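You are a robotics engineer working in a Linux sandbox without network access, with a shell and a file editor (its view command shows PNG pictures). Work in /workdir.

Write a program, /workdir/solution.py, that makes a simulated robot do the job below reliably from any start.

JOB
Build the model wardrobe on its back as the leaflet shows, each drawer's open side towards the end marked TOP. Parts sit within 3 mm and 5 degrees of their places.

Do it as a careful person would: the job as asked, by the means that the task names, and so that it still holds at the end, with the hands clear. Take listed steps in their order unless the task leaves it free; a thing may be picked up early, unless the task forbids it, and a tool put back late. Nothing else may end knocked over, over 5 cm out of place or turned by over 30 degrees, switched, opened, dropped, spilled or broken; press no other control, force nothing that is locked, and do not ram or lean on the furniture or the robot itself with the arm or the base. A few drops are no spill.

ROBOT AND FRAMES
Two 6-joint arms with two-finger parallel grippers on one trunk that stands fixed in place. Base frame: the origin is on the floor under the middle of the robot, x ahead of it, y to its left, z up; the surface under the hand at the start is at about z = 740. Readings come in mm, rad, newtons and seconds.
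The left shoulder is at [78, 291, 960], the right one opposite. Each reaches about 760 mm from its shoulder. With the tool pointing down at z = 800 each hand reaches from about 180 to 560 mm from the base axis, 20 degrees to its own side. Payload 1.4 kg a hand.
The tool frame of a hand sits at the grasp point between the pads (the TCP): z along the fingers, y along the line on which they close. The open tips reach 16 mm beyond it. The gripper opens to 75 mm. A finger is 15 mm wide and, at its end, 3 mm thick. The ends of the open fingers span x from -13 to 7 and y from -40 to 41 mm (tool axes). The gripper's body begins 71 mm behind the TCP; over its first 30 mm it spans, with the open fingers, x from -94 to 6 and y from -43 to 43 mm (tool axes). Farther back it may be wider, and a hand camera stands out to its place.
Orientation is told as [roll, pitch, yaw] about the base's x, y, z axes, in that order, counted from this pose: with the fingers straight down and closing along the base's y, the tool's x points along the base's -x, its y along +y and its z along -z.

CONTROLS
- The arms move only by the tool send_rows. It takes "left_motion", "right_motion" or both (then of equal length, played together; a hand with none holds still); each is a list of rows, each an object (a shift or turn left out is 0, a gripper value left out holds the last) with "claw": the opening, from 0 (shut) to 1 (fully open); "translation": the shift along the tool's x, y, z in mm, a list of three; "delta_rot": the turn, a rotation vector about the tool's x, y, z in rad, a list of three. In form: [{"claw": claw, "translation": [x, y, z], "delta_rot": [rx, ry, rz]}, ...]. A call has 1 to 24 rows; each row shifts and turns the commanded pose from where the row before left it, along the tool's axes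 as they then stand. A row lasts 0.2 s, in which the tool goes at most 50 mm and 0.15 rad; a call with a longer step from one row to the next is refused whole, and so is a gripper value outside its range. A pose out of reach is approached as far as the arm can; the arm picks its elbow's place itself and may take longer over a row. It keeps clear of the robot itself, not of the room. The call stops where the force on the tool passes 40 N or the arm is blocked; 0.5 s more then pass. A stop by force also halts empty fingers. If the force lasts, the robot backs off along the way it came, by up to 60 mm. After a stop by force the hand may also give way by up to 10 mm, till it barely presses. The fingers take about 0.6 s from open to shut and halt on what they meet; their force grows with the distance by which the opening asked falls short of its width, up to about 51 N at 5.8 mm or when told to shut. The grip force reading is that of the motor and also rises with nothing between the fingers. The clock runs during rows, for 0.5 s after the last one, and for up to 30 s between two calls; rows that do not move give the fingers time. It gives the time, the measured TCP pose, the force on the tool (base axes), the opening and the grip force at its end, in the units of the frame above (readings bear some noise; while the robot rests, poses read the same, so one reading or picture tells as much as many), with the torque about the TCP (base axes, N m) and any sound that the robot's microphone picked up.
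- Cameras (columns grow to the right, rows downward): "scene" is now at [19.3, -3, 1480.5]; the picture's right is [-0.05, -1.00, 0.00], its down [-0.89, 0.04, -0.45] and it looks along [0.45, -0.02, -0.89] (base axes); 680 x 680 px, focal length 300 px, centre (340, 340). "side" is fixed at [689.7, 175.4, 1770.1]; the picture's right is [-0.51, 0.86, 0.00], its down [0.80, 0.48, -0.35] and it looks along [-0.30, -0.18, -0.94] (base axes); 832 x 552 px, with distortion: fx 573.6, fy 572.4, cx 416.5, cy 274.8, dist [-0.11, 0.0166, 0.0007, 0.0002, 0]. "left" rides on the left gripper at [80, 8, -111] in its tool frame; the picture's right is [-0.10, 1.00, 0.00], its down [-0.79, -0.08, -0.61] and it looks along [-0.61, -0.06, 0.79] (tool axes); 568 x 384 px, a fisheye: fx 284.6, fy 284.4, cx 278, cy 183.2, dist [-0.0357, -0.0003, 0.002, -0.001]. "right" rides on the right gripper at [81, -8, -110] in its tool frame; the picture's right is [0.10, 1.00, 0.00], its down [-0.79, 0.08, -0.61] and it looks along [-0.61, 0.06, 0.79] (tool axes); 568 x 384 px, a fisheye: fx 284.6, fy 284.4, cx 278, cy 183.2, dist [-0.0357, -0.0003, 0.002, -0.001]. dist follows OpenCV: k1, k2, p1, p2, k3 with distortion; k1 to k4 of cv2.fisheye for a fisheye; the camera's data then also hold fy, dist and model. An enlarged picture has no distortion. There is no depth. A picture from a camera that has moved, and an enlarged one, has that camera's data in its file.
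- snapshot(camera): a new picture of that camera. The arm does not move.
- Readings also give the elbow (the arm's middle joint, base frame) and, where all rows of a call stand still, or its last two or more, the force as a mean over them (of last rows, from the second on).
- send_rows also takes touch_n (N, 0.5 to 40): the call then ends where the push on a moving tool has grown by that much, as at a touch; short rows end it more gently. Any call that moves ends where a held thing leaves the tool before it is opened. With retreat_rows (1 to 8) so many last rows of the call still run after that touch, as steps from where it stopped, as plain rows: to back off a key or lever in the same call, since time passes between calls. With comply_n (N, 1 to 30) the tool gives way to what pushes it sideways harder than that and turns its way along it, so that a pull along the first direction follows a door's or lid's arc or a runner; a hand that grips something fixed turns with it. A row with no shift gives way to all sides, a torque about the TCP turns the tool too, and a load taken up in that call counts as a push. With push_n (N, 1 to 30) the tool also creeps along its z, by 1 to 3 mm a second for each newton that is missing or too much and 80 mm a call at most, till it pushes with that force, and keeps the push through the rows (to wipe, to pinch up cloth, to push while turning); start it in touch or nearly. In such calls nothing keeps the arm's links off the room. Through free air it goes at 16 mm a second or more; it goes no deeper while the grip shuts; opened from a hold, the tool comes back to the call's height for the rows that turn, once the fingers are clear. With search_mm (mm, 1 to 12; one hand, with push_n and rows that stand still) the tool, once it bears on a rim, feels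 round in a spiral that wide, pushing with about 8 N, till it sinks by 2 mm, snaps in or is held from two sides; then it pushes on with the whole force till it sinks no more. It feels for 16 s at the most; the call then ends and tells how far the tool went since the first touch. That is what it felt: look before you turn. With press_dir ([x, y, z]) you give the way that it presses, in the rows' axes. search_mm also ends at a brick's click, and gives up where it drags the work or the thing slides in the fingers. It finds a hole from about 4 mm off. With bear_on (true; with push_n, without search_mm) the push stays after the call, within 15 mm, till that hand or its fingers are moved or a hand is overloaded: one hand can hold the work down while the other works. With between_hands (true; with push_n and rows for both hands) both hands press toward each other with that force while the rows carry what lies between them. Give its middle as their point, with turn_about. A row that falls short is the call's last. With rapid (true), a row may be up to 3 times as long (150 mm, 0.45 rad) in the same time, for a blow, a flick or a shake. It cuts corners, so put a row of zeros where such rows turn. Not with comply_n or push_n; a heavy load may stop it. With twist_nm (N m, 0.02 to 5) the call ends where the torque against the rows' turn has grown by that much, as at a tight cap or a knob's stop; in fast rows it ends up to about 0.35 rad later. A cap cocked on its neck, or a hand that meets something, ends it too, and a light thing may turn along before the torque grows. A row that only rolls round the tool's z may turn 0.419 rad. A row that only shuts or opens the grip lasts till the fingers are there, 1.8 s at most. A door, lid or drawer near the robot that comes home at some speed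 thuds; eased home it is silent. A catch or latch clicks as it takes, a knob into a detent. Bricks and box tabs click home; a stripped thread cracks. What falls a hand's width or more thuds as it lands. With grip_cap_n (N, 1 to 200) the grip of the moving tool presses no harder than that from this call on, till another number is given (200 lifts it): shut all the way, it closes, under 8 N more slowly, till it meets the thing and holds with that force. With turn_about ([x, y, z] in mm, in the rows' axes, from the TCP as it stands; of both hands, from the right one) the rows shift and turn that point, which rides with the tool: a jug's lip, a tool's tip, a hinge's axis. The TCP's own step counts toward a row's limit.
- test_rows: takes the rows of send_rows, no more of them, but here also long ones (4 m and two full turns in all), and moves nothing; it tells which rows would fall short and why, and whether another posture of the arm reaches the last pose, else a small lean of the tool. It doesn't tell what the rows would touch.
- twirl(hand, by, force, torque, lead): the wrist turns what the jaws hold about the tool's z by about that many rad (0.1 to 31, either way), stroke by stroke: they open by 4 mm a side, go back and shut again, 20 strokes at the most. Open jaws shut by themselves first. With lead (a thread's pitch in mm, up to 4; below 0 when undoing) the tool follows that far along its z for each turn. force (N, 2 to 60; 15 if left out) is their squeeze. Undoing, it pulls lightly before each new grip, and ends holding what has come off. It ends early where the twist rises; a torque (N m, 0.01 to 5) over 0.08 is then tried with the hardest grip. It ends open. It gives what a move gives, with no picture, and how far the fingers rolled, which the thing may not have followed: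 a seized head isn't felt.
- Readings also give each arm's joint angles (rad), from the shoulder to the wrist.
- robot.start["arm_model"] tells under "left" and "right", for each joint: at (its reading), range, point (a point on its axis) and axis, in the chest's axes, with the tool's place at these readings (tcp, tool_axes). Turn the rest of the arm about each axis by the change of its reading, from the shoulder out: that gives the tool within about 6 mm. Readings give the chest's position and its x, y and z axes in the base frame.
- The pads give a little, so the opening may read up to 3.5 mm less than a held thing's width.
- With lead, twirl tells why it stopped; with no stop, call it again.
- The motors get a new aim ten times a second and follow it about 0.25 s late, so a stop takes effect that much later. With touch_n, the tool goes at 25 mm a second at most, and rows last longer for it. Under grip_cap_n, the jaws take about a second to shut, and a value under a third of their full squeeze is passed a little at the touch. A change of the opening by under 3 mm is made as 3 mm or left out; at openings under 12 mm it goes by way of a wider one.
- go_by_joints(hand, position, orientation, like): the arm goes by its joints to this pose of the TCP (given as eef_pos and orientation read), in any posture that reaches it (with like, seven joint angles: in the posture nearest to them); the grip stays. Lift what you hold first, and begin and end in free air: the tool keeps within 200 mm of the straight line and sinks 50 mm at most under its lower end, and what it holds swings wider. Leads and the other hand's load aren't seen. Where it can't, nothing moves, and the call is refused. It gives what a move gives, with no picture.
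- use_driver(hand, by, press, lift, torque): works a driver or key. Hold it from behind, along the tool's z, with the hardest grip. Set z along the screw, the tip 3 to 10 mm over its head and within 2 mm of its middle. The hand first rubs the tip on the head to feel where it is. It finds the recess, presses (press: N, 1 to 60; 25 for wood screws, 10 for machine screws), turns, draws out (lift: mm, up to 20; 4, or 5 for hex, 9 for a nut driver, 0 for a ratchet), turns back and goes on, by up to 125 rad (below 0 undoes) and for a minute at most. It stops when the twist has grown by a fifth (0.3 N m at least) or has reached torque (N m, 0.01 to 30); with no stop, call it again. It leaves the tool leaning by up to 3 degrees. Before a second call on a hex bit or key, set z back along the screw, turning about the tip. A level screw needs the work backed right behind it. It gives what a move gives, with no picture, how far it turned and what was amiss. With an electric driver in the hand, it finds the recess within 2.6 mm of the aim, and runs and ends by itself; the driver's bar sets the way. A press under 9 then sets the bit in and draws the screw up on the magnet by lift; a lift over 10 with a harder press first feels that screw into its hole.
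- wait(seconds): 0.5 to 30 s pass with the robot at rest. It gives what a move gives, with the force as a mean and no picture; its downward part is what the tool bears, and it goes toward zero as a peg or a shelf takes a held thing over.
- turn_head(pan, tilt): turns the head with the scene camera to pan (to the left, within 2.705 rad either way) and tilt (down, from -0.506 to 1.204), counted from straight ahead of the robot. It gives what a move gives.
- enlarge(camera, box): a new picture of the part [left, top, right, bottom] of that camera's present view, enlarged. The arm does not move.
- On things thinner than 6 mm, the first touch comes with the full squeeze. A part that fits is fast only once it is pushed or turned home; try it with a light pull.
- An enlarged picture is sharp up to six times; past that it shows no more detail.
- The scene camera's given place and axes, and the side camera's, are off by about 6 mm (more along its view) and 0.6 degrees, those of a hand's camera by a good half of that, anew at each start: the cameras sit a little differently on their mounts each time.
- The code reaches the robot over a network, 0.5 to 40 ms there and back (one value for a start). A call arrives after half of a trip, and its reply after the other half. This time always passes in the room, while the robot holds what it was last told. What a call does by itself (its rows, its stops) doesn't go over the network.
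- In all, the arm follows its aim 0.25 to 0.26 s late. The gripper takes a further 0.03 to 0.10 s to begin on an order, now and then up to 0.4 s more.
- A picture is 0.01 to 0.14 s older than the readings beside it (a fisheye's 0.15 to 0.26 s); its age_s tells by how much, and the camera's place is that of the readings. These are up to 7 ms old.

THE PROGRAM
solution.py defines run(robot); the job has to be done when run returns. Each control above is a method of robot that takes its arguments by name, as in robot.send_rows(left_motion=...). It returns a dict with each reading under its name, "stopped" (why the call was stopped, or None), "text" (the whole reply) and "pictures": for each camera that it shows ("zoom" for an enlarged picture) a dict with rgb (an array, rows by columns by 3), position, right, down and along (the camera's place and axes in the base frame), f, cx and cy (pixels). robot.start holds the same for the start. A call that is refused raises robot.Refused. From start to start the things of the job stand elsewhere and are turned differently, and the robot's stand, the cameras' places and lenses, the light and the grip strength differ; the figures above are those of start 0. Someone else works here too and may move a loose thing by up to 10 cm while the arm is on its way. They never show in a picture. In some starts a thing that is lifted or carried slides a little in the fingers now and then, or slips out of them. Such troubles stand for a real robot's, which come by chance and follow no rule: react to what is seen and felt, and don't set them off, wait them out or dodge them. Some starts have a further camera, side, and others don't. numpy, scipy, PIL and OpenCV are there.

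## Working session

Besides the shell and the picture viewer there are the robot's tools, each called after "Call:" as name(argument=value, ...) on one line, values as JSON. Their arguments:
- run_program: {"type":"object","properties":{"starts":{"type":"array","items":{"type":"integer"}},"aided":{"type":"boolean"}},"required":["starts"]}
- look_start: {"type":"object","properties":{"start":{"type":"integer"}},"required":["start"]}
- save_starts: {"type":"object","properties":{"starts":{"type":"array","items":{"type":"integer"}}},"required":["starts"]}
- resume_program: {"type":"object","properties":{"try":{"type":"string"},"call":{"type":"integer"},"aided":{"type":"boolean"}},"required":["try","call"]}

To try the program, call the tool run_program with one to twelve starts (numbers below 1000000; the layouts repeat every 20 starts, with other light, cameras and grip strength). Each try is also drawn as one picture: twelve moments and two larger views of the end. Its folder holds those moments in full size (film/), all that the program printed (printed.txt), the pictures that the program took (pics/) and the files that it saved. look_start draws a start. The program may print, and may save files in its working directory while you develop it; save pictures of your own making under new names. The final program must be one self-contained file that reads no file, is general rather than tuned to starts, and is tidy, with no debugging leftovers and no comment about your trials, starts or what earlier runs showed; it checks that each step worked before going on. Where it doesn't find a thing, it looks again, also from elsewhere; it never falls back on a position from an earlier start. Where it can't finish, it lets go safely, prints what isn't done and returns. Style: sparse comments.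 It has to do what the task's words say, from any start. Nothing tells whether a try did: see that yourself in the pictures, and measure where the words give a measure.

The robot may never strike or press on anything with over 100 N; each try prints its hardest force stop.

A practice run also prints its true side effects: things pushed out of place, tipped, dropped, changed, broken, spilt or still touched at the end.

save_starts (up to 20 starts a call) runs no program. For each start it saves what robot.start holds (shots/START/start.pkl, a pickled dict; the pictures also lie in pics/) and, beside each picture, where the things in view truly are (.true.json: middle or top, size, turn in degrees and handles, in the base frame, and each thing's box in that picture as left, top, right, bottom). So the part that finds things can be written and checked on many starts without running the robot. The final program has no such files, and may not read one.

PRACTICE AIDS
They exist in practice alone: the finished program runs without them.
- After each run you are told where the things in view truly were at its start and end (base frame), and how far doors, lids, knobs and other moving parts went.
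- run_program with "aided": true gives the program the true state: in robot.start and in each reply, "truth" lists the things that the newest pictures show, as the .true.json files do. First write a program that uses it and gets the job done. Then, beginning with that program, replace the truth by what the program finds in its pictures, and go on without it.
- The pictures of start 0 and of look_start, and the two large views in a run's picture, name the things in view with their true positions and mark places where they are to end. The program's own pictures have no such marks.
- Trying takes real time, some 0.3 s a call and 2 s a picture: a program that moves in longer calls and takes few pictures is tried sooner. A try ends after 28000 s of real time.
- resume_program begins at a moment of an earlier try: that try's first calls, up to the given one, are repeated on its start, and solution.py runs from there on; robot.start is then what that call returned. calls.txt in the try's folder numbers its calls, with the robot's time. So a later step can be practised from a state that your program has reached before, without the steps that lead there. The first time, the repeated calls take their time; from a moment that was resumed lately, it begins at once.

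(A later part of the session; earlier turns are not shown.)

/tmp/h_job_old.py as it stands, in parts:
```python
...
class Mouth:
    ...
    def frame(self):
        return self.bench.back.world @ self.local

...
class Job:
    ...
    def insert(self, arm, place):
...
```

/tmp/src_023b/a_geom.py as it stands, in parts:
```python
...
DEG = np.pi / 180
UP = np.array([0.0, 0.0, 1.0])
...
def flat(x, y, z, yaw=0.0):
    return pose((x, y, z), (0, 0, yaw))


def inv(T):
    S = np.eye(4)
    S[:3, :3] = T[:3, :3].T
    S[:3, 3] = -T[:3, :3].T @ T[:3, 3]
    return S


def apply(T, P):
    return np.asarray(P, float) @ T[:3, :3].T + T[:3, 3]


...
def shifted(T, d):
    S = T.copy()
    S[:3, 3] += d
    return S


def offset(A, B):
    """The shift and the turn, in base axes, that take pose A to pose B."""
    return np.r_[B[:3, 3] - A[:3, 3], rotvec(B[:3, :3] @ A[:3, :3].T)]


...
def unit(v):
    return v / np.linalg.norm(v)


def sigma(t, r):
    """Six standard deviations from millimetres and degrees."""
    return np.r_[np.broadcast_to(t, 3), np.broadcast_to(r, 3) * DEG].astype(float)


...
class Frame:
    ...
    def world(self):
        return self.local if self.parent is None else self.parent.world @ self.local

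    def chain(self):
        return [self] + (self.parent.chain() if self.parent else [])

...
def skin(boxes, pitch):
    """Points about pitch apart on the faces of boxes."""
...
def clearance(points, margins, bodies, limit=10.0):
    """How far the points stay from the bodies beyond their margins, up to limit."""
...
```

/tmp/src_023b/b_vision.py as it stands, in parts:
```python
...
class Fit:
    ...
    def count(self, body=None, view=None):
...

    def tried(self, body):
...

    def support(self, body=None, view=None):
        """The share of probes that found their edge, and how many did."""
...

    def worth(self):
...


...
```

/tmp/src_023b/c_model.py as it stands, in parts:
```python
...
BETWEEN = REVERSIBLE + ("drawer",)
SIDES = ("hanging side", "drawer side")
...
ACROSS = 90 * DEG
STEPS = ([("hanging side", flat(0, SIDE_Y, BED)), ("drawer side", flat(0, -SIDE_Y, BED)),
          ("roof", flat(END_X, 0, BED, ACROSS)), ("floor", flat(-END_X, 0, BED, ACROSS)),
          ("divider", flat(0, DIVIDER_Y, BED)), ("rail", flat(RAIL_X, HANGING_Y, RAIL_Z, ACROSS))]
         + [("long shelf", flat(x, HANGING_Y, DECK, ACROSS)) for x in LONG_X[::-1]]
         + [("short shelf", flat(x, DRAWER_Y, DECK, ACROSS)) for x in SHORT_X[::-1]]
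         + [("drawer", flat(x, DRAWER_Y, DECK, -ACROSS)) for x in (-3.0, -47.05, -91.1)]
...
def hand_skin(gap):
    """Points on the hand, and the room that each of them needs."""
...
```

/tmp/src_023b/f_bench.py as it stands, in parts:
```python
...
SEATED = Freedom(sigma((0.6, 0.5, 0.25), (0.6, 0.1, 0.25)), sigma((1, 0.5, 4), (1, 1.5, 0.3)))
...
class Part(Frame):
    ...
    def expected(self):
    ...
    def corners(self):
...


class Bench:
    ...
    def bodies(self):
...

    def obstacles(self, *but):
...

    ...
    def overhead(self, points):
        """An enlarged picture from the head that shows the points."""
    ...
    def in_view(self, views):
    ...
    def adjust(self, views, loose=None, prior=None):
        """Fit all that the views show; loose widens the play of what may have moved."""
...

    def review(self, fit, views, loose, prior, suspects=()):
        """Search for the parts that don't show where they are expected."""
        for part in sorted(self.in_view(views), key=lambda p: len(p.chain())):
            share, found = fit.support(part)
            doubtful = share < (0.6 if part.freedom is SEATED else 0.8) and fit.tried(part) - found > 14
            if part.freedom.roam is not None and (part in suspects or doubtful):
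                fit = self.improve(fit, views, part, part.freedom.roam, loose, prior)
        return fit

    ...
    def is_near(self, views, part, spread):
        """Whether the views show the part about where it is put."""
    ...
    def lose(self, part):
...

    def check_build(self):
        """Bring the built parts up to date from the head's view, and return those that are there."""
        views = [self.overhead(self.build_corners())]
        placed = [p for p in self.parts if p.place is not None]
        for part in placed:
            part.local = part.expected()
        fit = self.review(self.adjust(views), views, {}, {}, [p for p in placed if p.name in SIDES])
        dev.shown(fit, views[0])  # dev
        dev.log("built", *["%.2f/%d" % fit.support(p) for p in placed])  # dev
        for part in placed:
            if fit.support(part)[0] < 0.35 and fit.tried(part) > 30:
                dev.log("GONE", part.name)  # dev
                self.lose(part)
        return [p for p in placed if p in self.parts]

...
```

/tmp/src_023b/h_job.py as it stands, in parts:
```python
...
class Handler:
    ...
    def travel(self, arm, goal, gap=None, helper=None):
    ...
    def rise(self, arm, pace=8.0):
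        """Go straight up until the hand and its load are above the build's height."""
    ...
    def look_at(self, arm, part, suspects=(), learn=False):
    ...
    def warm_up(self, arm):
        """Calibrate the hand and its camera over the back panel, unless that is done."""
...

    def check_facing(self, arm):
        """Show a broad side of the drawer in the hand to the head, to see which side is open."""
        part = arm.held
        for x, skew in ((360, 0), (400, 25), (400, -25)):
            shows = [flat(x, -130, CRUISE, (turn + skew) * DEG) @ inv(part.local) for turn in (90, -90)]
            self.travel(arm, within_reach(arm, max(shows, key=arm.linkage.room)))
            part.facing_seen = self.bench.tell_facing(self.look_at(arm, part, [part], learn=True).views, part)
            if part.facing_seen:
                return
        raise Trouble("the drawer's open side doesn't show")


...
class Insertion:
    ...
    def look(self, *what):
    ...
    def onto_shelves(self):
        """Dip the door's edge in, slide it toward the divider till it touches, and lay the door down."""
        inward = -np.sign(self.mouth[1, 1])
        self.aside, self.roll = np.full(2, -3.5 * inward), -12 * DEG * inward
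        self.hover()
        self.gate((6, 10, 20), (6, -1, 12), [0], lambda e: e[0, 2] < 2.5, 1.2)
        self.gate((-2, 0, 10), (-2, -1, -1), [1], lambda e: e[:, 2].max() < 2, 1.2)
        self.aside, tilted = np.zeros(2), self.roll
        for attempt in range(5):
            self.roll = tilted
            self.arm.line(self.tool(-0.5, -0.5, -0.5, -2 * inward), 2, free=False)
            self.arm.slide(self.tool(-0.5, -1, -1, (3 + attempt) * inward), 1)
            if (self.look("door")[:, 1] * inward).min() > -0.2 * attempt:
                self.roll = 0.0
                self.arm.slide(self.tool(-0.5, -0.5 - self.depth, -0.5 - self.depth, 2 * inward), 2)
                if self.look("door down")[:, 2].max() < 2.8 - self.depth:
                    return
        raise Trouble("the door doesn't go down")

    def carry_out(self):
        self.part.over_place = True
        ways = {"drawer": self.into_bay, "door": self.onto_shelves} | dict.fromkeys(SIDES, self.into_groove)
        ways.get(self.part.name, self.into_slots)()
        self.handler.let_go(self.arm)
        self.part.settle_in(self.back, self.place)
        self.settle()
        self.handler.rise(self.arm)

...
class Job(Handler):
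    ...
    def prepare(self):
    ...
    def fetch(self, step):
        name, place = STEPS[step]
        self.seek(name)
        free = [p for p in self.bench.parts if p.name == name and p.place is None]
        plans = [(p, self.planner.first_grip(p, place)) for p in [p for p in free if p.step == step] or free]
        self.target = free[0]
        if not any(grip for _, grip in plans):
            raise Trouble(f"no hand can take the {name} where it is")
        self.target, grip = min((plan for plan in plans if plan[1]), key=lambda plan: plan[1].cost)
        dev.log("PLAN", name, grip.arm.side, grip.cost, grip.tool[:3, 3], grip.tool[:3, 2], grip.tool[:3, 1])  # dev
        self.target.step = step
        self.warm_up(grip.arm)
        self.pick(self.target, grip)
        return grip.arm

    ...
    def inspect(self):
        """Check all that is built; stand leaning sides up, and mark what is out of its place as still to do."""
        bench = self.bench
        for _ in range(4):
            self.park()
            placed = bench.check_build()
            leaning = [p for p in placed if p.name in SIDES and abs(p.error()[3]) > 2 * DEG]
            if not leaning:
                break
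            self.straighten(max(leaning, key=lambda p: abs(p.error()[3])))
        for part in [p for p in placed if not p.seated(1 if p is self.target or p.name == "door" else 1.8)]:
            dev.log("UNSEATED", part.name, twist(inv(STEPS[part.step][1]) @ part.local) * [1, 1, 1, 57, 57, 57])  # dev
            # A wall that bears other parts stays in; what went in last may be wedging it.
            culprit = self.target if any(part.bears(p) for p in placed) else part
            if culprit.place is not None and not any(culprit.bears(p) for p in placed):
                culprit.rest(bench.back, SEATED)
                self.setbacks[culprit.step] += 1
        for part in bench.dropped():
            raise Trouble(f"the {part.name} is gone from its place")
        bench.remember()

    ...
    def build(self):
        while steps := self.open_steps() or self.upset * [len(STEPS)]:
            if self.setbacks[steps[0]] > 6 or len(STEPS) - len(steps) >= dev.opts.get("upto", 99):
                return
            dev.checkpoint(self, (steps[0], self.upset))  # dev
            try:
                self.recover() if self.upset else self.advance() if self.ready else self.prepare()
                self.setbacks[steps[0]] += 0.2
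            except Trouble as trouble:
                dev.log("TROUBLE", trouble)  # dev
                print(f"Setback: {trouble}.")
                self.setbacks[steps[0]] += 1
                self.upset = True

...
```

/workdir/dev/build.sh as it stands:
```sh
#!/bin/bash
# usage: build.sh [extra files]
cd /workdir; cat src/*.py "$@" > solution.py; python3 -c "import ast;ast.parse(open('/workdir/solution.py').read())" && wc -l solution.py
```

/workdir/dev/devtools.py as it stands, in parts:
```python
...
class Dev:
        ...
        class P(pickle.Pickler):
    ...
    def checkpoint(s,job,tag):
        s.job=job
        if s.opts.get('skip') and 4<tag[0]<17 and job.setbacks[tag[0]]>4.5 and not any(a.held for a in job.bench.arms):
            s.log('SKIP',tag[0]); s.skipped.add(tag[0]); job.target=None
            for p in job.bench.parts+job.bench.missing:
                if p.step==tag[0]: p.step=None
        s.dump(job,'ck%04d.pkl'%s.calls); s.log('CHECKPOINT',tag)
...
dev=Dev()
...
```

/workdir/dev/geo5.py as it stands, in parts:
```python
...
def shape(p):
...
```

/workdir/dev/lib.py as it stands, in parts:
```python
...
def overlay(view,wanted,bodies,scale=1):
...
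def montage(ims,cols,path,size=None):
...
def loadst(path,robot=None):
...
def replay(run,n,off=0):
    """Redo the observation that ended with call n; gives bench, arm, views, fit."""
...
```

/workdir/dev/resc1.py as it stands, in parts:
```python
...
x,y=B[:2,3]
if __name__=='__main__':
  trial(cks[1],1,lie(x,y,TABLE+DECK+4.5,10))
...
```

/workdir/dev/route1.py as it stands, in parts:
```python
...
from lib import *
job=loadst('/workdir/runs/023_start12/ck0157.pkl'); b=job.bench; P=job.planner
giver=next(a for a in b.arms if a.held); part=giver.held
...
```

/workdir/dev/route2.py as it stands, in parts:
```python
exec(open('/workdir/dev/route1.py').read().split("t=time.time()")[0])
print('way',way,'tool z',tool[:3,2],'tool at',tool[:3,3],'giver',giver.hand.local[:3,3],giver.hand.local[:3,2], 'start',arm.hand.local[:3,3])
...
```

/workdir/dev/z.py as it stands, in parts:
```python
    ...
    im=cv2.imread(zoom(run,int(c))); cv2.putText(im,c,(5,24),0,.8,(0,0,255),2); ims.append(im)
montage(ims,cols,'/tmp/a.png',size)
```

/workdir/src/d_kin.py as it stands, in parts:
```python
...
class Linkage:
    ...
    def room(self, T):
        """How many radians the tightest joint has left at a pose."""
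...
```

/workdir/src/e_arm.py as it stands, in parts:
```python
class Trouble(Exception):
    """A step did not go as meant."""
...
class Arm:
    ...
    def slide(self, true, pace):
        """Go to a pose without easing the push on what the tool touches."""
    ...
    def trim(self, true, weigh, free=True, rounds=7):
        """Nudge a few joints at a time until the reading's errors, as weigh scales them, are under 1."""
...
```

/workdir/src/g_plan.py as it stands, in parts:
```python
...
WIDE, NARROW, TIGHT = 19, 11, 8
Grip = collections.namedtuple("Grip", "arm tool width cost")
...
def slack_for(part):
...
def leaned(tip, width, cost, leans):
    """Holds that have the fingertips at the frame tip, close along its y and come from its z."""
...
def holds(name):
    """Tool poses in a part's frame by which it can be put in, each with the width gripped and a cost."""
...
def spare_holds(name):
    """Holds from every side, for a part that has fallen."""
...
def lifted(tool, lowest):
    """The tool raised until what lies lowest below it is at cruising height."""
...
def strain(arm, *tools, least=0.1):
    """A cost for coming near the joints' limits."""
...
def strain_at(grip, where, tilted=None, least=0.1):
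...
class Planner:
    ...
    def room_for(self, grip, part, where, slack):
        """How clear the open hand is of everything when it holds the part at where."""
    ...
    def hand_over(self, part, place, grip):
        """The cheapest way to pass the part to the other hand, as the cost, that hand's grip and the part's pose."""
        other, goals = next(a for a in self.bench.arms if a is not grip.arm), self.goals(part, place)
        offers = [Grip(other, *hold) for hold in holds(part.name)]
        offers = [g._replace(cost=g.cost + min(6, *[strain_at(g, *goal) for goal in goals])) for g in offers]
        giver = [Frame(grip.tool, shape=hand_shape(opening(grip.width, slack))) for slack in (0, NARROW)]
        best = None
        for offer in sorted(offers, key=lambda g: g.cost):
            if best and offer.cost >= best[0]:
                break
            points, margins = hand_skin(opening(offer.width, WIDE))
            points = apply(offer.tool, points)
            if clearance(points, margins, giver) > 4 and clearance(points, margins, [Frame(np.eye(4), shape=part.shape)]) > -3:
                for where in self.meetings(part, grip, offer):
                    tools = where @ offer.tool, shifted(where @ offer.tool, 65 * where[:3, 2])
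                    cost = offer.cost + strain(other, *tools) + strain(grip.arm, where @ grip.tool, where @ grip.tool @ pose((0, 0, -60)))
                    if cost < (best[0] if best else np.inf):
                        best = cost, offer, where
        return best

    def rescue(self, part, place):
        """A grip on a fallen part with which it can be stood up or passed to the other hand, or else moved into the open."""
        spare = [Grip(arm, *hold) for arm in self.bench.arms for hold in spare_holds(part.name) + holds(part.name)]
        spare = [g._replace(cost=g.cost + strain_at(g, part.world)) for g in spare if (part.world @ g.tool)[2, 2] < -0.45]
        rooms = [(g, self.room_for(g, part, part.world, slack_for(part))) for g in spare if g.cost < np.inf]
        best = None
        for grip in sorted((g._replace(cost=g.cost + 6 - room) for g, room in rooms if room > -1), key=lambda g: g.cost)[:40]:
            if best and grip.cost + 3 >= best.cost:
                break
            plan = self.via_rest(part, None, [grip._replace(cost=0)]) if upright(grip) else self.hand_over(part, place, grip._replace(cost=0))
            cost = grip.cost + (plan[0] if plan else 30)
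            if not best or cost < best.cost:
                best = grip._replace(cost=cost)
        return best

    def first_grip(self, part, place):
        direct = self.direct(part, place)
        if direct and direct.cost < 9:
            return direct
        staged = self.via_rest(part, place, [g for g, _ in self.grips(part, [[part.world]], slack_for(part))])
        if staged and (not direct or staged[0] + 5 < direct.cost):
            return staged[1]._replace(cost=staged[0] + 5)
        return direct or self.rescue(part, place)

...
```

```bash
cd /workdir; cat > dev/rep1.py <<'E'
import sys; sys.path.insert(0,'/workdir/dev')
from lib import *
import lib
class D(lib._Dev):
    def log(s,*a): pass
_imp=Bench.improve
def imp(self,fit,views,frame,spread,loose,prior,coarse=False):
    b=frame.local.copy(); r=_imp(self,fit,views,frame,spread,loose,prior,coarse)
    if isinstance(frame,Part) and r is not fit: print('   moved',frame.name,fit.worth(),r.worth(),[fit.count(frame,v) for v in views],[r.count(frame,v) for v in views],offset(b,frame.local)[:3])
    return r
Bench.improve=imp
for a in sys.argv[1:]:
    run,n=a.split(':'); bench,arm,views,fit=replay('/workdir/runs/'+run,int(n))
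    print(a,[(p.name,[fit.count(p,v) for v in views]) for p in bench.parts if p.name=='rail'])
    ims=[overlay(v,[p for p in bench.parts if p.name=='rail'],bench.bodies(),1) for v in views]
    montage(ims,2,'/tmp/a.png',700)
E
OMP_NUM_THREADS=1 timeout 500 python3 dev/rep1.py 024_start49:816 024_start49:1106 024_start49:1167 024_start49:1316 024_start22:920
```

```text
024_start49:816 [('rail', [array([14., 20.]), array([ 7., 16.])])]
   moved long shelf 1498.0 1721.0 [array([12., 12.]), array([19., 60.])] [array([13., 13.]), array([63., 65.])] [0.28 0.1  2.23]
   moved short shelf 1721.0 1774.0 [array([33., 33.]), array([ 1., 34.])] [array([50., 50.]), array([34., 34.])] [-0.05 -2.08  0.82]
   moved drawer 1774.0 1823.0 [array([29., 37.]), array([22., 62.])] [array([20., 22.]), array([62., 63.])] [ 1.31 -0.37  2.27]
024_start49:1106 [('rail', [array([0., 0.]), array([19., 21.])])]
024_start49:1167 [('rail', [array([0., 0.]), array([10., 25.])])]
   moved long shelf 1312.0 1436.0 [array([12., 12.]), array([16., 60.])] [array([ 9., 13.]), array([52., 80.])] [1.42 0.76 5.79]
024_start49:1316 [('rail', [array([0., 0.]), array([15., 22.])])]
   moved rail 1567.0 1598.0 [array([20., 32.]), array([ 5., 11.])] [array([30., 32.]), array([5., 9.])] [ 0.51 -0.32  9.34]
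024_start22:920 [('rail', [array([30., 32.]), array([5., 9.])])]
```

View /tmp/a.png

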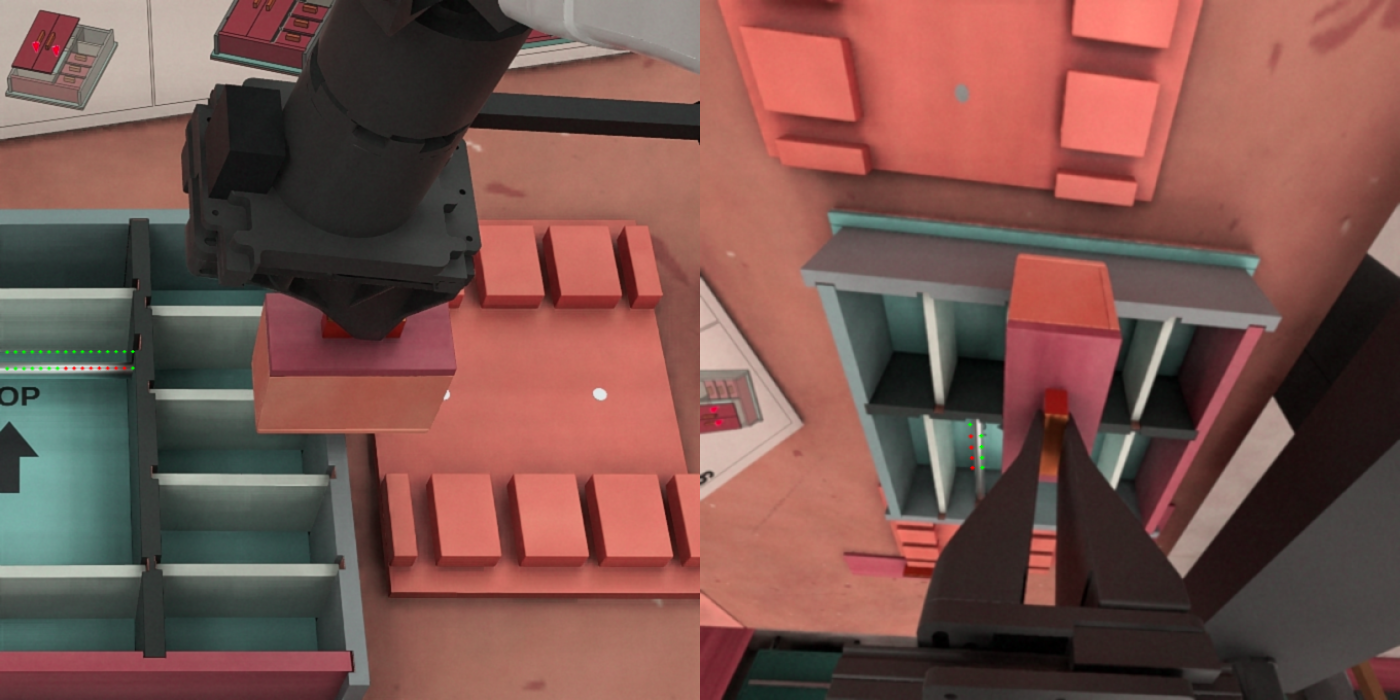

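```bash
cd /workdir; python3 - <<'E'
import glob,numpy as np,sys
sys.path.insert(0,'dev')
from lib import loadst
for r in sorted(glob.glob('runs/02[234]*')):
    L=[l for l in open(r+'/log.txt') if ' built ' in l]
    lo=[]
    for l in L:
        v=[(float(t.split('/')[0]),int(t.split('/')[1])) for t in l.split('built')[1].split()]
        if v: lo.append((min(v),int(l.split()[0]),v.index(min(v)),len(v)))
    print(r,sorted(lo)[:4])
E
grep -h " built " runs/024_start{18,22,49}/log.txt | awk 'NF>17' | cut -c1-200
```

```text
runs/022_start10 [((0.54, 37), 528, 5, 6), ((0.77, 53), 687, 8, 9), ((0.78, 54), 583, 6, 7), ((0.8, 55), 737, 9, 10)]
runs/022_start6 [((0.6, 35), 651, 7, 8), ((0.63, 37), 548, 5, 6), ((0.67, 39), 602, 6, 7), ((0.69, 40), 748, 9, 10)]
runs/022_start7 [((0.8, 57), 838, 7, 8), ((0.8, 61), 1612, 5, 17), ((0.81, 56), 887, 8, 9), ((0.81, 56), 1010, 10, 11)]
runs/022_start8 [((0.8, 99), 520, 4, 5), ((0.83, 118), 541, 4, 5), ((0.98, 183), 368, 2, 3), ((0.99, 138), 492, 1, 4)]
runs/023_start12 []
runs/023_start13 [((0.67, 147), 767, 4, 8), ((0.74, 155), 782, 4, 8), ((0.79, 52), 549, 4, 6), ((0.8, 53), 724, 5, 8)]
runs/023_start15 [((0.0, 0), 2116, 11, 14), ((0.5, 1), 2137, 11, 14), ((0.68, 65), 1602, 12, 13), ((0.73, 52), 1260, 10, 12)]
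runs/023_start17 [((0.58, 40), 545, 4, 6), ((0.65, 45), 574, 4, 6), ((0.67, 46), 992, 7, 11), ((0.68, 47), 1046, 7, 12)]
runs/024_start18 [((0.0, 0), 1171, 3, 17), ((0.8, 56), 505, 5, 6), ((0.81, 57), 608, 7, 8), ((0.82, 58), 658, 8, 9)]
runs/024_start19 [((0.65, 41), 493, 5, 6), ((0.76, 48), 546, 6, 7), ((0.79, 50), 1078, 11, 15), ((0.81, 51), 659, 8, 9)]
runs/024_start22 [((0.0, 0), 1351, 4, 17), ((0.62, 38), 546, 4, 6), ((0.8, 49), 848, 9, 11), ((0.81, 50), 1037, 10, 13)]
runs/024_start49 [((0.9, 43), 480, 5, 6), ((0.91, 43), 792, 11, 12), ((0.91, 78), 1253, 1, 15), ((0.92, 44), 1124, 11, 15)]
 937 1180 152 built 0.99/187 1.00/141 1.00/118 1.00/103 1.00/115 0.96/130 0.96/191 1.00/63 1.00/24 0.96/24 1.00/70 0.84/59 1.00/89 1.00/91
1027 1304 172 built 1.00/184 0.99/139 1.00/121 1.00/103 0.99/114 0.96/116 0.98/181 1.00/63 1.00/24 0.96/24 1.00/25 0.84/59 1.00/89 1.00/65 1.00/86
1081 1381 180 built 1.00/184 0.91/107 1.00/115 1.00/52 1.00/58 0.86/70 0.98/181 1.00/63 1.00/24 1.00/25 1.00/26 0.89/31 0.98/127 1.00/88 1.00/65 1.00/84
1112 1417 188 built 1.00/184 0.92/108 1.00/115 1.00/52 1.00/58 0.86/67 0.97/174 1.00/63 1.00/24 1.00/25 1.00/25 0.89/31 0.99/128 1.00/88 1.00/65 1.00/84
1171 1501 198 built 1.00/158 0.92/108 1.00/114 0.00/0 1.00/2 0.87/78 0.98/180 1.00/63 1.00/24 1.00/25 1.00/25 1.00/3 0.96/69 1.00/88 1.00/65 1.00/84 0.99/96
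1100 1393 183 built 0.99/170 1.00/114 0.98/105 0.99/97 1.00/88 0.97/153 1.00/53 1.00/20 1.00/22 1.00/60 0.81/50 1.00/65 1.00/74 0.95/131
1229 1544 203 built 0.98/168 1.00/115 1.00/107 1.00/98 1.00/88 0.97/147 1.00/53 1.00/20 1.00/22 1.00/22 0.81/50 1.00/65 1.00/74 1.00/54 0.96/113
1296 1639 218 built 0.99/180 0.99/117 0.98/101 1.00/50 1.00/45 0.99/146 0.98/52 1.00/21 1.00/22 1.00/22 1.00/32 1.00/106 1.00/74 1.00/76 1.00/75 0.99/75
1351 1713 229 built 0.99/148 1.00/113 0.99/101 0.33/1 0.00/0 0.98/146 1.00/53 1.00/21 1.00/21 1.00/22 0.00/0 0.96/65 1.00/96 1.00/68 1.00/74 1.00/54 0.95/70
 946 1190 150 built 0.98/186 0.97/101 0.99/129 1.00/70 1.00/75 0.97/117 0.99/139 1.00/53 1.00/21 1.00/22 1.00/3 0.94/44 1.00/20 1.00/30
1037 1299 163 built 0.98/176 0.99/100 1.00/105 1.00/71 1.00/75 0.98/112 1.00/134 1.00/56 1.00/21 1.00/2 1.00/3 0.96/45 1.00/20 0.97/30 0.98/46
1124 1443 177 built 0.98/169 0.96/93 1.00/106 1.00/72 1.00/75 0.97/112 0.99/135 1.00/55 1.00/21 1.00/3 1.00/3 0.92/44 0.95/21 0.97/29 1.00/46
1189 1577 188 built 0.99/168 0.96/85 1.00/95 1.00/72 1.00/76 0.97/113 0.99/146 1.00/53 1.00/21 1.00/3 1.00/3 0.92/44 0.96/25 0.93/27 0.98/43
1253 1713 200 built 0.99/175 0.91/78 1.00/102 1.00/71 1.00/73 0.98/115 0.99/131 1.00/57 1.00/23 1.00/4 1.00/3 0.96/45 0.96/24 1.00/31 0.98/45
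1345 1860 212 built 0.99/184 1.00/52 0.99/133 1.00/71 1.00/68 0.98/128 1.00/153 1.00/56 1.00/22 1.00/2 1.00/3 0.94/44 0.96/43 0.98/41 0.98/49
1434 1999 223 built 0.98/180 0.97/60 0.99/128 1.00/68 1.00/70 0.96/116 0.99/146 1.00/53 0.93/25 1.00/2 1.00/4 0.96/45 0.96/48 0.95/39 1.00/44
```

```bash
cd /workdir; sed -n '/^def clearance/,/^$/p;/^def skin/,/^$/p;/^def box_distance/,/^$/p' src/a_geom.py; python3 - <<'E'
p='src/g_plan.py'; s=open(p).read()
old=s[s.index("    def rescue(self, part, place):"):s.index("        best = None\n        for grip in sorted((g._replace(cost=g.cost + 6 - room)")]
new='''    def spare_grips(self, part):
        """All grips from above with which an arm reaches a fallen part."""
        spare = [Grip(arm, *hold) for arm in self.bench.arms for hold in spare_holds(part.name) + holds(part.name)]
        spare = [g._replace(cost=g.cost + strain_at(g, part.world)) for g in spare if (part.world @ g.tool)[2, 2] < -0.45]
        return [g for g in spare if g.cost < np.inf]

    def rescue(self, part, place):
        """A grip on a fallen part with which it can be stood up or passed to the other hand, or else moved into the open."""
        rooms = [(g, self.room_for(g, part, part.world, slack_for(part))) for g in self.spare_grips(part)]
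'''
s=s.replace(old,new)
s=s.replace('''    def first_grip(self, part, place):
''','''    def pusher(self, part, shell, way, far):
        """The best arm and first pose for shut fingers that push a part this far along the x of the frame way."""
        line = apply(inv(way), shell)
        line = line[np.abs(line[:, 1]) < 7]
        rear = line[line[:, 0] < line[:, 0].min() + 4].min(0)
        points, margins = hand_skin(0)
        others, options = self.bench.obstacles(part), []
        for turn, arm in itertools.product((0, ACROSS), self.bench.arms):
            for tool, _, cost in leaned(way @ flat(rear[0] - 10, 0, rear[2] + 1.5, turn), 0, 0, (-20, 0, 20)):
                path = [shifted(tool, way[:3, 0] * s) for s in np.linspace(0, far + 4, 6)]
                cost += strain(arm, path[0], path[-1], lifted(tool, shell[:, 2].min()))
                if cost < np.inf and clearance(apply(tool, points), margins, [part]) > 0:
                    if min(clearance(apply(T, points), margins, others, 1) for T in path) > -0.5:
                        options.append((cost, arm, tool))
        return min(options, key=lambda o: o[0])[1:] if options else None

    def shove(self, part):
        """A push that takes a fallen part to where it can be gripped, as the arm, its first pose and its shift."""
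        shell, others = apply(part.world, skin([part.shape.hull], 5)), self.bench.obstacles(part)
        grips = self.spare_grips(part)
        grips, options = grips[::len(grips) // 40 + 1], []
        for yaw in np.arange(0, 360, 15) * DEG:
            way = flat(*shell.mean(0), yaw)
            for far in range(10, 91, 10):
                swept = shell + way[:3, 0] * far + 2 * UP
                if clearance(swept, np.zeros(len(swept)), others, 1) <= 0 or swept[:, 0].min() < min(shell[:, 0].min(), 200):
                    break
                if far % 20:
                    where = shifted(part.world, way[:3, 0] * far)
                    options.append((far / 40 - max((self.room_for(g, part, where, WIDE) for g in grips), default=0), far, way))
        for _, far, way in sorted(options, key=lambda o: o[0]):
            if found := self.pusher(part, shell, way, far):
                return *found, way[:3, 0] * (far + 4)
        raise Trouble(f"no hand can take the {part.name} where it is")

    def first_grip(self, part, place):
''')
open(p,'w').write(s)

p='src/h_job.py'; s=open(p).read()
s=s.replace('''    def check_facing(self, arm):
''','''    def push_out(self, part):
        """Push a fallen part that no hand can grip into the open; it then has to be found anew."""
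        arm, first, shift = self.planner.shove(part)
        dev.log("SHOVE", arm.side, first[:3, 3], shift)  # dev
        hold = inv(part.world) @ first
        self.warm_up(arm)
        self.travel(arm, shifted(first, UP * 50), 0)
        for height in (14, -0.5):
            self.look_at(arm, part, learn=height > 0)
            first = shifted(part.world @ hold, UP * height)
            arm.line(first, 5)
            arm.trim(first, np.diag(1 / sigma(1.3, 1.5)))
        self.bench.lose(part)
        arm.line(shifted(first, shift), 3, free=False)
        arm.line(shifted(arm.hand.local, 10 * UP - 5 * unit(shift)), 3)
        self.rise(arm)

    def check_facing(self, arm):
''')
s=s.replace('''        if not any(grip for _, grip in plans):
            raise Trouble(f"no hand can take the {name} where it is")
''','''        if not any(grip for _, grip in plans):
            self.target = plans[0][0]
            self.target.step = step
            self.push_out(self.target)
            raise Trouble(f"the {name} had to be pushed into the open")
''').replace("        self.target = free[0]\n","")
s=s.replace("if self.setbacks[steps[0]] > 6 or","if self.setbacks[steps[0]] > 9 or")
s=s.replace("placed = bench.check_build()","placed = bench.check_build(self.target)")
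old=s[s.index("            self.arm.line(self.tool(-0.5, -0.5, -0.5, -2 * inward)"):s.index('''        raise Trouble("the door doesn't go down")''')]
new='''            self.arm.line(self.tool(0, -0.5, -0.5, -2 * inward), 2, free=False)
            self.arm.slide(self.tool(0, -1, -1, (4 + attempt) * inward), 1)
            if (self.look("door")[:, 1] * inward).min() > -0.3 - 0.2 * attempt and self.lay_flat(2 * inward):
                return
'''
s=s.replace(old,new)
s=s.replace('''    def carry_out(self):
''','''    def lay_flat(self, sway):
        """Roll the door level and lower it, drawing an end that rides on the rim off it; tells whether it is in."""
        self.roll, inset = 0.0, self.inset()
        for attempt in range(3):
            self.arm.slide(self.tool(inset, -0.5 - self.depth, -0.5 - self.depth, sway), 2)
            first, second = self.look("door down")[:, 2]
            if apply(inv(self.back.world @ self.mouth), self.part.corners()[::2])[:, 2].max() < -3:
                return True
            inset = np.sign(first - second) * (1 + attempt)
        return False

    def carry_out(self):
''')
open(p,'w').write(s)

p='src/f_bench.py'; s=open(p).read()
s=s.replace('''    def review(self, fit, views, loose, prior, suspects=()):
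        """Search for the parts that don't show where they are expected."""
        for part in sorted(self.in_view(views), key=lambda p: len(p.chain())):
            share, found = fit.support(part)
            doubtful = share < (0.6 if part.freedom is SEATED else 0.8) and fit.tried(part) - found > 14
''','''    def review(self, fit, views, loose, prior, suspects=(), trusted=BETWEEN + ("door",)):
        """Search for the suspects, and for parts that don't show where they are expected, bar trusted built ones."""
        for part in sorted(self.in_view(views), key=lambda p: len(p.chain())):
            share, found = fit.support(part)
            doubtful = share < (0.6 if part.freedom is SEATED else 0.8) and fit.tried(part) - found > 14
            doubtful &= part.place is None or part.name not in trusted
''')
s=s.replace('''    def check_build(self):
        """Bring the built parts up to date from the head's view, and return those that are there."""''','''    def check_build(self, newest):
        """Bring the built parts up to date from the head's view, and return those that are there."""''')
s=s.replace('''        for part in placed:
            part.local = part.expected()
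        fit = self.review(self.adjust(views), views, {}, {}, [p for p in placed if p.name in SIDES])
''','''        for part in placed:
            part.seat = part.seat if part is newest else part.place
            part.local = part.expected()
        fit = self.review(self.adjust(views), views, {}, {}, [p for p in placed if p.name in SIDES], ["rail"])
''')
open(p,'w').write(s)
E
sed -i 's/setbacks\[tag\[0\]\]>4.5/setbacks[tag[0]]>7/' dev/devtools.py
cat > dev/shove1.py <<'E'
import sys; sys.path.insert(0,'/workdir/dev')
from lib import *
for ck in sys.argv[1:]:
    job=loadst('/workdir/runs/'+ck); b=job.bench; P=job.planner
    for part in [p for p in b.parts if p.tumbled and p.place is None]:
        t=time.time(); g=P.first_grip(part,STEPS[part.step or 8][1]); print(ck,part.world[:3,3],'grip',g and round(g.cost,1),'%.1fs'%(time.time()-t))
        t=time.time()
        try: arm,T,sh=P.shove(part); print('   shove',arm.side,T[:3,3],T[:3,2],sh,'%.1fs'%(time.time()-t))
        except Trouble as e: print('   ',e,'%.1fs'%(time.time()-t)); continue
        part.local=shifted(part.local,sh-4*unit(sh)); g=P.first_grip(part,STEPS[part.step or 8][1]); print('   then',g and round(g.cost,1))
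E
OMP_NUM_THREADS=1 timeout 500 python3 dev/shove1.py 023_start13/ck0783.pkl 023_start15/ck0902.pkl 023_start17/ck0829.pkl 023_start15/ck1055.pkl
```

```text
def skin(boxes, pitch):
    """Points about pitch apart on the faces of boxes."""
    points = []
    for lo, hi in boxes:
        grid = np.stack(np.meshgrid(*[np.linspace(a, b, int((b - a) / pitch) + 2) for a, b in zip(lo, hi)]), -1)
        points.append(grid[((grid == lo) | (grid == hi)).any(-1)])
    return np.concatenate(points)

def box_distance(points, boxes):
    out = np.maximum(boxes[None, :, 0] - points[:, None], points[:, None] - boxes[None, :, 1])
    return (np.linalg.norm(np.maximum(out, 0), axis=2) + np.minimum(out.max(2), 0)).min(1)

def clearance(points, margins, bodies, limit=10.0):
    """How far the points stay from the bodies beyond their margins, up to limit."""
    for body in bodies:
        local = apply(inv(body.world), points)
        near = box_distance(local, body.shape.hull[None]) - margins < limit
        if near.any():
            limit = min(limit, (box_distance(local[near], body.shape.boxes) - margins[near]).min())
    return limit
023_start13/ck0783.pkl [436.65 -98.4  757.85] grip None 1.1s
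    no hand can take the short shelf where it is 4.4s
023_start15/ck0902.pkl [ 252.97 -293.95  743.58] grip None 1.0s
   shove right [ 243.68 -282.26  758.81] [-0.33 -0.09 -0.94] [  3.62 -13.52   0.  ] 8.4s
   then None
023_start17/ck0829.pkl [ 482.3  -226.31  750.31] grip 18.3 2.4s
   shove right [ 481.71 -188.01  766.48] [ 0.17  0.3  -0.94] [ -7.   -12.12   0.  ] 6.0s
   then None
023_start17/ck0829.pkl [ 427.94 -373.26  742.47] grip None 0.9s
    no hand can take the short shelf where it is 6.3s
023_start15/ck1055.pkl [ 253.29 -294.18  743.54] grip None 1.1s
   shove right [ 302.42 -334.98  758.22] [ 0.  0. -1.] [-13.52   3.62   0.  ] 9.1s
   then None
023_start15/ck1055.pkl [282.53 -50.32 789.6 ] grip None 1.2s
   shove right [244.73 -77.62 833.86] [ 0.  0. -1.] [34.  0.  0.] 2.3s
   then 2.4
```

```bash
cd /workdir; cat > dev/plan_view.py <<'E'
import sys; sys.path.insert(0,'/workdir/dev')
from lib import *
def plan_view(b,focus,size=520,span=330):
    im=np.full((size,size,3),255,np.uint8); c=focus.corners().mean(0)
    f=lambda P:np.int32(np.c_[size/2-(P[:,1]-c[1])*size/span,size/2-(P[:,0]-c[0])*size/span])
    items=[]
    for p in b.parts+[b.plinth]:
        for bx in p.shape.boxes:
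            P=apply(p.world,list(itertools.product(*bx.T))); items.append((P[:,2].max(),P,p))
    for z,P,p in sorted(items,key=lambda i:i[0]):
        g=int(np.clip(235-(z-740)*2.2,20,255)); col=(0,0,230) if p is focus else (g,g,g)
        cv2.fillConvexPoly(im,cv2.convexHull(f(P)),col)
    cv2.putText(im,'%s %s'%(focus.name,c.round()),(5,15),0,0.5,(200,0,0),1,cv2.LINE_AA)
    return im
if __name__=='__main__':
    ims=[]
    for ck in sys.argv[1:]:
        b=loadst('/workdir/runs/'+ck).bench
        ims+=[plan_view(b,p) for p in b.parts if p.tumbled and p.place is None]
    montage(ims,min(len(ims),3),'/tmp/a.png',440)
E
OMP_NUM_THREADS=1 python3 dev/plan_view.py 023_start15/ck0902.pkl 023_start17/ck0829.pkl
```

```text
(no output)
```

View /tmp/a.png

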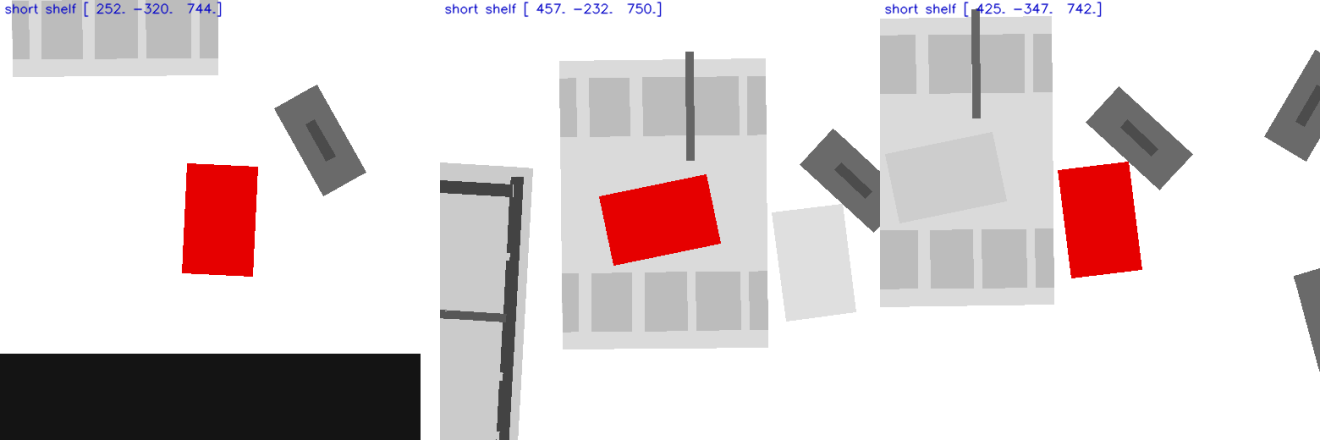

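```bash
cd /workdir; cat > dev/shove2.py <<'E'
import sys; sys.path.insert(0,'/workdir/dev')
from lib import *
job=loadst('/workdir/runs/'+sys.argv[1]); b=job.bench; self=job.planner
part=[p for p in b.parts if p.tumbled and p.place is None][int(sys.argv[2])]
print([a.linkage.limits.T for a in b.arms][1])
shell, others = apply(part.world, skin([part.shape.hull], 5)), b.obstacles(part)
grips = self.spare_grips(part); print(len(grips))
grips= grips[::len(grips) // 40 + 1]
for yaw in np.arange(0, 360, 30) * DEG:
    way = flat(*shell.mean(0), yaw); row=[]
    for far in range(10, 91, 20):
        swept = shell + way[:3, 0] * far + 2 * UP
        if clearance(swept, np.zeros(len(swept)), others, 1) <= 0 or swept[:, 0].min() < min(shell[:, 0].min(), 200): break
        where = shifted(part.world, way[:3, 0] * far)
        row.append((far,round(float(max(self.room_for(g, part, where, WIDE) for g in grips)),1),bool(self.pusher(part,shell,way,far))))
    print(round(yaw/DEG),row)
E
OMP_NUM_THREADS=1 python3 dev/shove2.py 023_start15/ck0902.pkl 0;  OMP_NUM_THREADS=1 python3 dev/shove2.py 023_start17/ck0829.pkl 1
```

```text
[[-2.58 -3.11  0.   -2.87 -1.54 -2.06]
 [ 3.02  0.49  2.81  0.21  1.54  2.06]]
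50
0 [(10, -8.7, False), (30, -8.7, False), (50, -8.8, False)]
30 [(10, -8.6, False), (30, -7.7, False), (50, 0.3, False), (70, 4.6, False)]
60 [(10, -8.8, False), (30, -0.5, False), (50, 5.6, False), (70, 5.6, False), (90, 5.6, False)]
90 [(10, -8.2, False), (30, 1.7, False), (50, 5.6, False), (70, 5.6, False), (90, 5.6, False)]
120 [(10, -8.6, False)]
150 [(10, -8.7, False)]
180 []
210 [(10, -9.5, True)]
240 [(10, -8.9, False)]
270 [(10, -9.3, True), (30, -9.7, False)]
300 [(10, -9.5, False), (30, -9.6, False)]
330 [(10, -8.7, False), (30, -9.6, False)]
[[-2.58 -3.11  0.   -2.87 -1.54 -2.06]
 [ 3.02  0.49  2.81  0.21  1.54  2.06]]
56
0 []
30 []
60 []
90 []
120 []
150 []
180 [(10, -4.9, False), (30, -0.9, False), (50, 4.7, False), (70, 4.7, False), (90, 4.6, False)]
210 [(10, -1.3, False), (30, 4.7, False), (50, 4.7, False), (70, 4.7, False), (90, 4.7, False)]
240 []
270 []
300 []
330 []
```

```bash
cd /workdir; cat > dev/shove3.py <<'E'
exec(open('/workdir/dev/shove2.py').read().split("for yaw in")[0])
way=flat(*shell.mean(0),float(sys.argv[3])*DEG); far=50
line = apply(inv(way), shell); line = line[np.abs(line[:, 1]) < 7]
rear = line[line[:, 0] < line[:, 0].min() + 4].min(0)
points, margins = hand_skin(0)
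for turn, arm in itertools.product((0, ACROSS), b.arms[1:]):
    for tool, _, cost in leaned(way @ flat(rear[0] - 10, 0, rear[2] + 1.5, turn), 0, 0, (-20, 0, 20)):
        path = [shifted(tool, way[:3, 0] * s) for s in np.linspace(0, far + 4, 6)]
        print(tool[:3,3].round(),tool[:3,0].round(1),tool[:3,2].round(1),[round(arm.linkage.room(T),2) for T in (path[0], path[-1], lifted(tool, shell[:, 2].min()))],round(clearance(apply(tool, points), margins, [part]),1),min((round(min(clearance(apply(T, points), margins, [o], 5) for T in path),1),o.name) for o in others))
E
OMP_NUM_THREADS=1 python3 dev/shove3.py 023_start15/ck0902.pkl 0 90 | sed 's/np.float64//g';  OMP_NUM_THREADS=1 python3 dev/shove3.py 023_start17/ck0829.pkl 1 195| sed 's/np.float64//g'
```

```text
[[-2.58 -3.11  0.   -2.87 -1.54 -2.06]
 [ 3.02  0.49  2.81  0.21  1.54  2.06]]
50
[ 252. -361.  760.] [-0.  -0.9 -0.3] [ 0.   0.3 -0.9] [(0.09), (0.09), (0.09)] 0.4 ((-3.4), 'drawer')
[ 252. -358.  758.] [-0. -1.  0.] [ 0.  0. -1.] [(0.07), (0.08), (0.27)] -2.5 (5, '')
[ 252. -355.  759.] [-0.  -0.9  0.3] [-0.  -0.3 -0.9] [(0.1), (0.2), (0.24)] -1.5 (5, '')
[ 252. -353.  760.] [ 0.   0.9 -0.3] [-0.  -0.3 -0.9] [(0.07), (0.09), (0.28)] 2.2 ((-4.9), 'drawer')
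[ 252. -356.  758.] [0. 1. 0.] [ 0.  0. -1.] [(0.17), (0.09), (0.35)] 1.0 ((-10.1), 'drawer')
[ 252. -359.  759.] [0.  0.9 0.3] [ 0.   0.3 -0.9] [(0.36), (0.21), (0.48)] -0.9 ((-10.7), 'drawer')
[ 256. -357.  760.] [ 0.9 -0.  -0.3] [-0.3  0.  -0.9] [(-0.83), (-1.07), (-0.83)] 4.0 ((-2.2), 'drawer')
[ 253. -357.  758.] [ 1. -0.  0.] [ 0.  0. -1.] [(-0.72), (-1.06), (-0.72)] 3.9 ((-7.4), '')
[ 249. -357.  759.] [ 0.9 -0.   0.3] [ 0.3 -0.  -0.9] [(-0.55), (-1.05), (-0.55)] 2.8 ((-35.5), '')
[ 248. -357.  760.] [-0.9  0.  -0.3] [ 0.3 -0.  -0.9] [(-0.07), (-0.11), (0.17)] 3.9 ((-52.5), '')
[ 251. -357.  758.] [-1.  0.  0.] [ 0.  0. -1.] [(0.27), (0.24), (0.45)] 3.7 ((-14.4), '')
[ 254. -357.  759.] [-0.9  0.   0.3] [-0.3  0.  -0.9] [(0.62), (0.6), (0.42)] 0.8 ((-10.4), 'drawer')
[[-2.58 -3.11  0.   -2.87 -1.54 -2.06]
 [ 3.02  0.49  2.81  0.21  1.54  2.06]]
56
[ 479. -333.  758.] [ 0.9  0.2 -0.3] [-0.3 -0.1 -0.9] [(-0.77), (-0.73), (-0.77)] 0.5 ((-10.1), 'drawer')
[ 476. -333.  757.] [1.  0.3 0. ] [ 0.  0. -1.] [(-0.7), (-0.64), (-0.7)] -2.5 ((-11.0), 'drawer')
[ 473. -334.  758.] [0.9 0.2 0.3] [ 0.3  0.1 -0.9] [(-0.66), (-0.58), (-0.66)] -1.5 ((-9.4), 'drawer')
[ 471. -335.  758.] [-0.9 -0.2 -0.3] [ 0.3  0.1 -0.9] [(0.9), (0.65), (0.9)] 2.4 ((-9.7), 'drawer')
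[ 474. -334.  757.] [-1.  -0.3  0. ] [ 0.  0. -1.] [(0.69), (0.85), (0.37)] 1.2 ((-11.3), 'drawer')
[ 477. -333.  758.] [-0.9 -0.2  0.3] [-0.3 -0.1 -0.9] [(-0.3), (0.32), (-0.4)] -0.7 ((-10.5), 'drawer')
[ 474. -330.  758.] [-0.2  0.9 -0.3] [ 0.1 -0.3 -0.9] [(0.8), (0.77), (0.61)] 3.9 ((-10.1), 'drawer')
[ 475. -333.  757.] [-0.3  1.   0. ] [ 0.  0. -1.] [(0.77), (0.91), (0.45)] 3.7 ((-11.7), 'drawer')
[ 475. -336.  758.] [-0.2  0.9  0.3] [-0.1  0.3 -0.9] [(0.5), (0.64), (0.21)] 3.5 ((-11.7), 'drawer')
[ 476. -338.  758.] [ 0.2 -0.9 -0.3] [-0.1  0.3 -0.9] [(0.08), (0.02), (0.08)] 3.7 ((-9.4), 'drawer')
[ 475. -335.  757.] [ 0.3 -1.   0. ] [ 0.  0. -1.] [(0.25), (0.21), (0.25)] 3.2 ((-6.4), 'drawer')
[ 474. -332.  758.] [ 0.2 -0.9  0.3] [ 0.1 -0.3 -0.9] [(0.38), (0.36), (0.38)] -0.3 ((-8.1), 'right rack')
```

```bash
cd /workdir; cat > dev/exp_drag.py <<'E'

def _build(self):
    self.prepare(); b=self.bench; arm=b.arms[0]
    doors=[p for p in b.parts if p.name=='door']
    for part,depth,lean in zip(doors*2,(6,12,8,8),(0,0,20,-20)):
        opts=[(strain(arm,T,shifted(T,UP*70)),k,T) for k,T in enumerate(t for turn in range(0,180,30) for t,_,_ in leaned(part.world@flat(0,12,5.3,turn*DEG),0,0,(lean,)))]
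        c,_,T=min(opts,key=lambda o:o[:2])
        if c==np.inf: continue
        hold=inv(part.world)@T
        self.travel(arm,shifted(T,UP*50),0)
        self.look_at(arm,part,[part],learn=True)
        T=part.world@hold; arm.line(shifted(T,UP*4),5); self.look_at(arm,part); T=part.world@hold; arm.line(shifted(T,UP*2),3); arm.trim(shifted(T,UP*2),np.diag(1/sigma(1.5,2)))
        p0=part.world; way=part.world[:3,0]*(1 if part.world[0,0]*(380-part.world[0,3])+part.world[1,0]*(400-part.world[1,3])>0 else -1)
        arm.line(shifted(T,-UP*depth),3,free=False); h0=arm.hand.local; f0=arm.force
        arm.slide(shifted(T,-UP*depth+way*30),3); h1=arm.hand.local; f1=arm.force
        arm.line(shifted(arm.hand.local,UP*40),5)
        v=[b.overhead(part.corners()+way*15)]
        part.local=shifted(part.local,(h1-h0)[:3,3]*[1,1,0]*0.5); ok=b.is_near(v,part,sigma((12,12,0.01),(0.01,0.01,5)))
        print('depth',depth,lean,'hand',(h1-h0)[:3,3],'door',ok,offset(p0,part.world)*[1,1,1,57,57,57],f0,f1)
        self.rise(arm)
Job.build=_build
Job.finish=lambda s:None
E
dev/build.sh dev/devtools.py dev/exp_drag.py
```

```text
2636 solution.py
```

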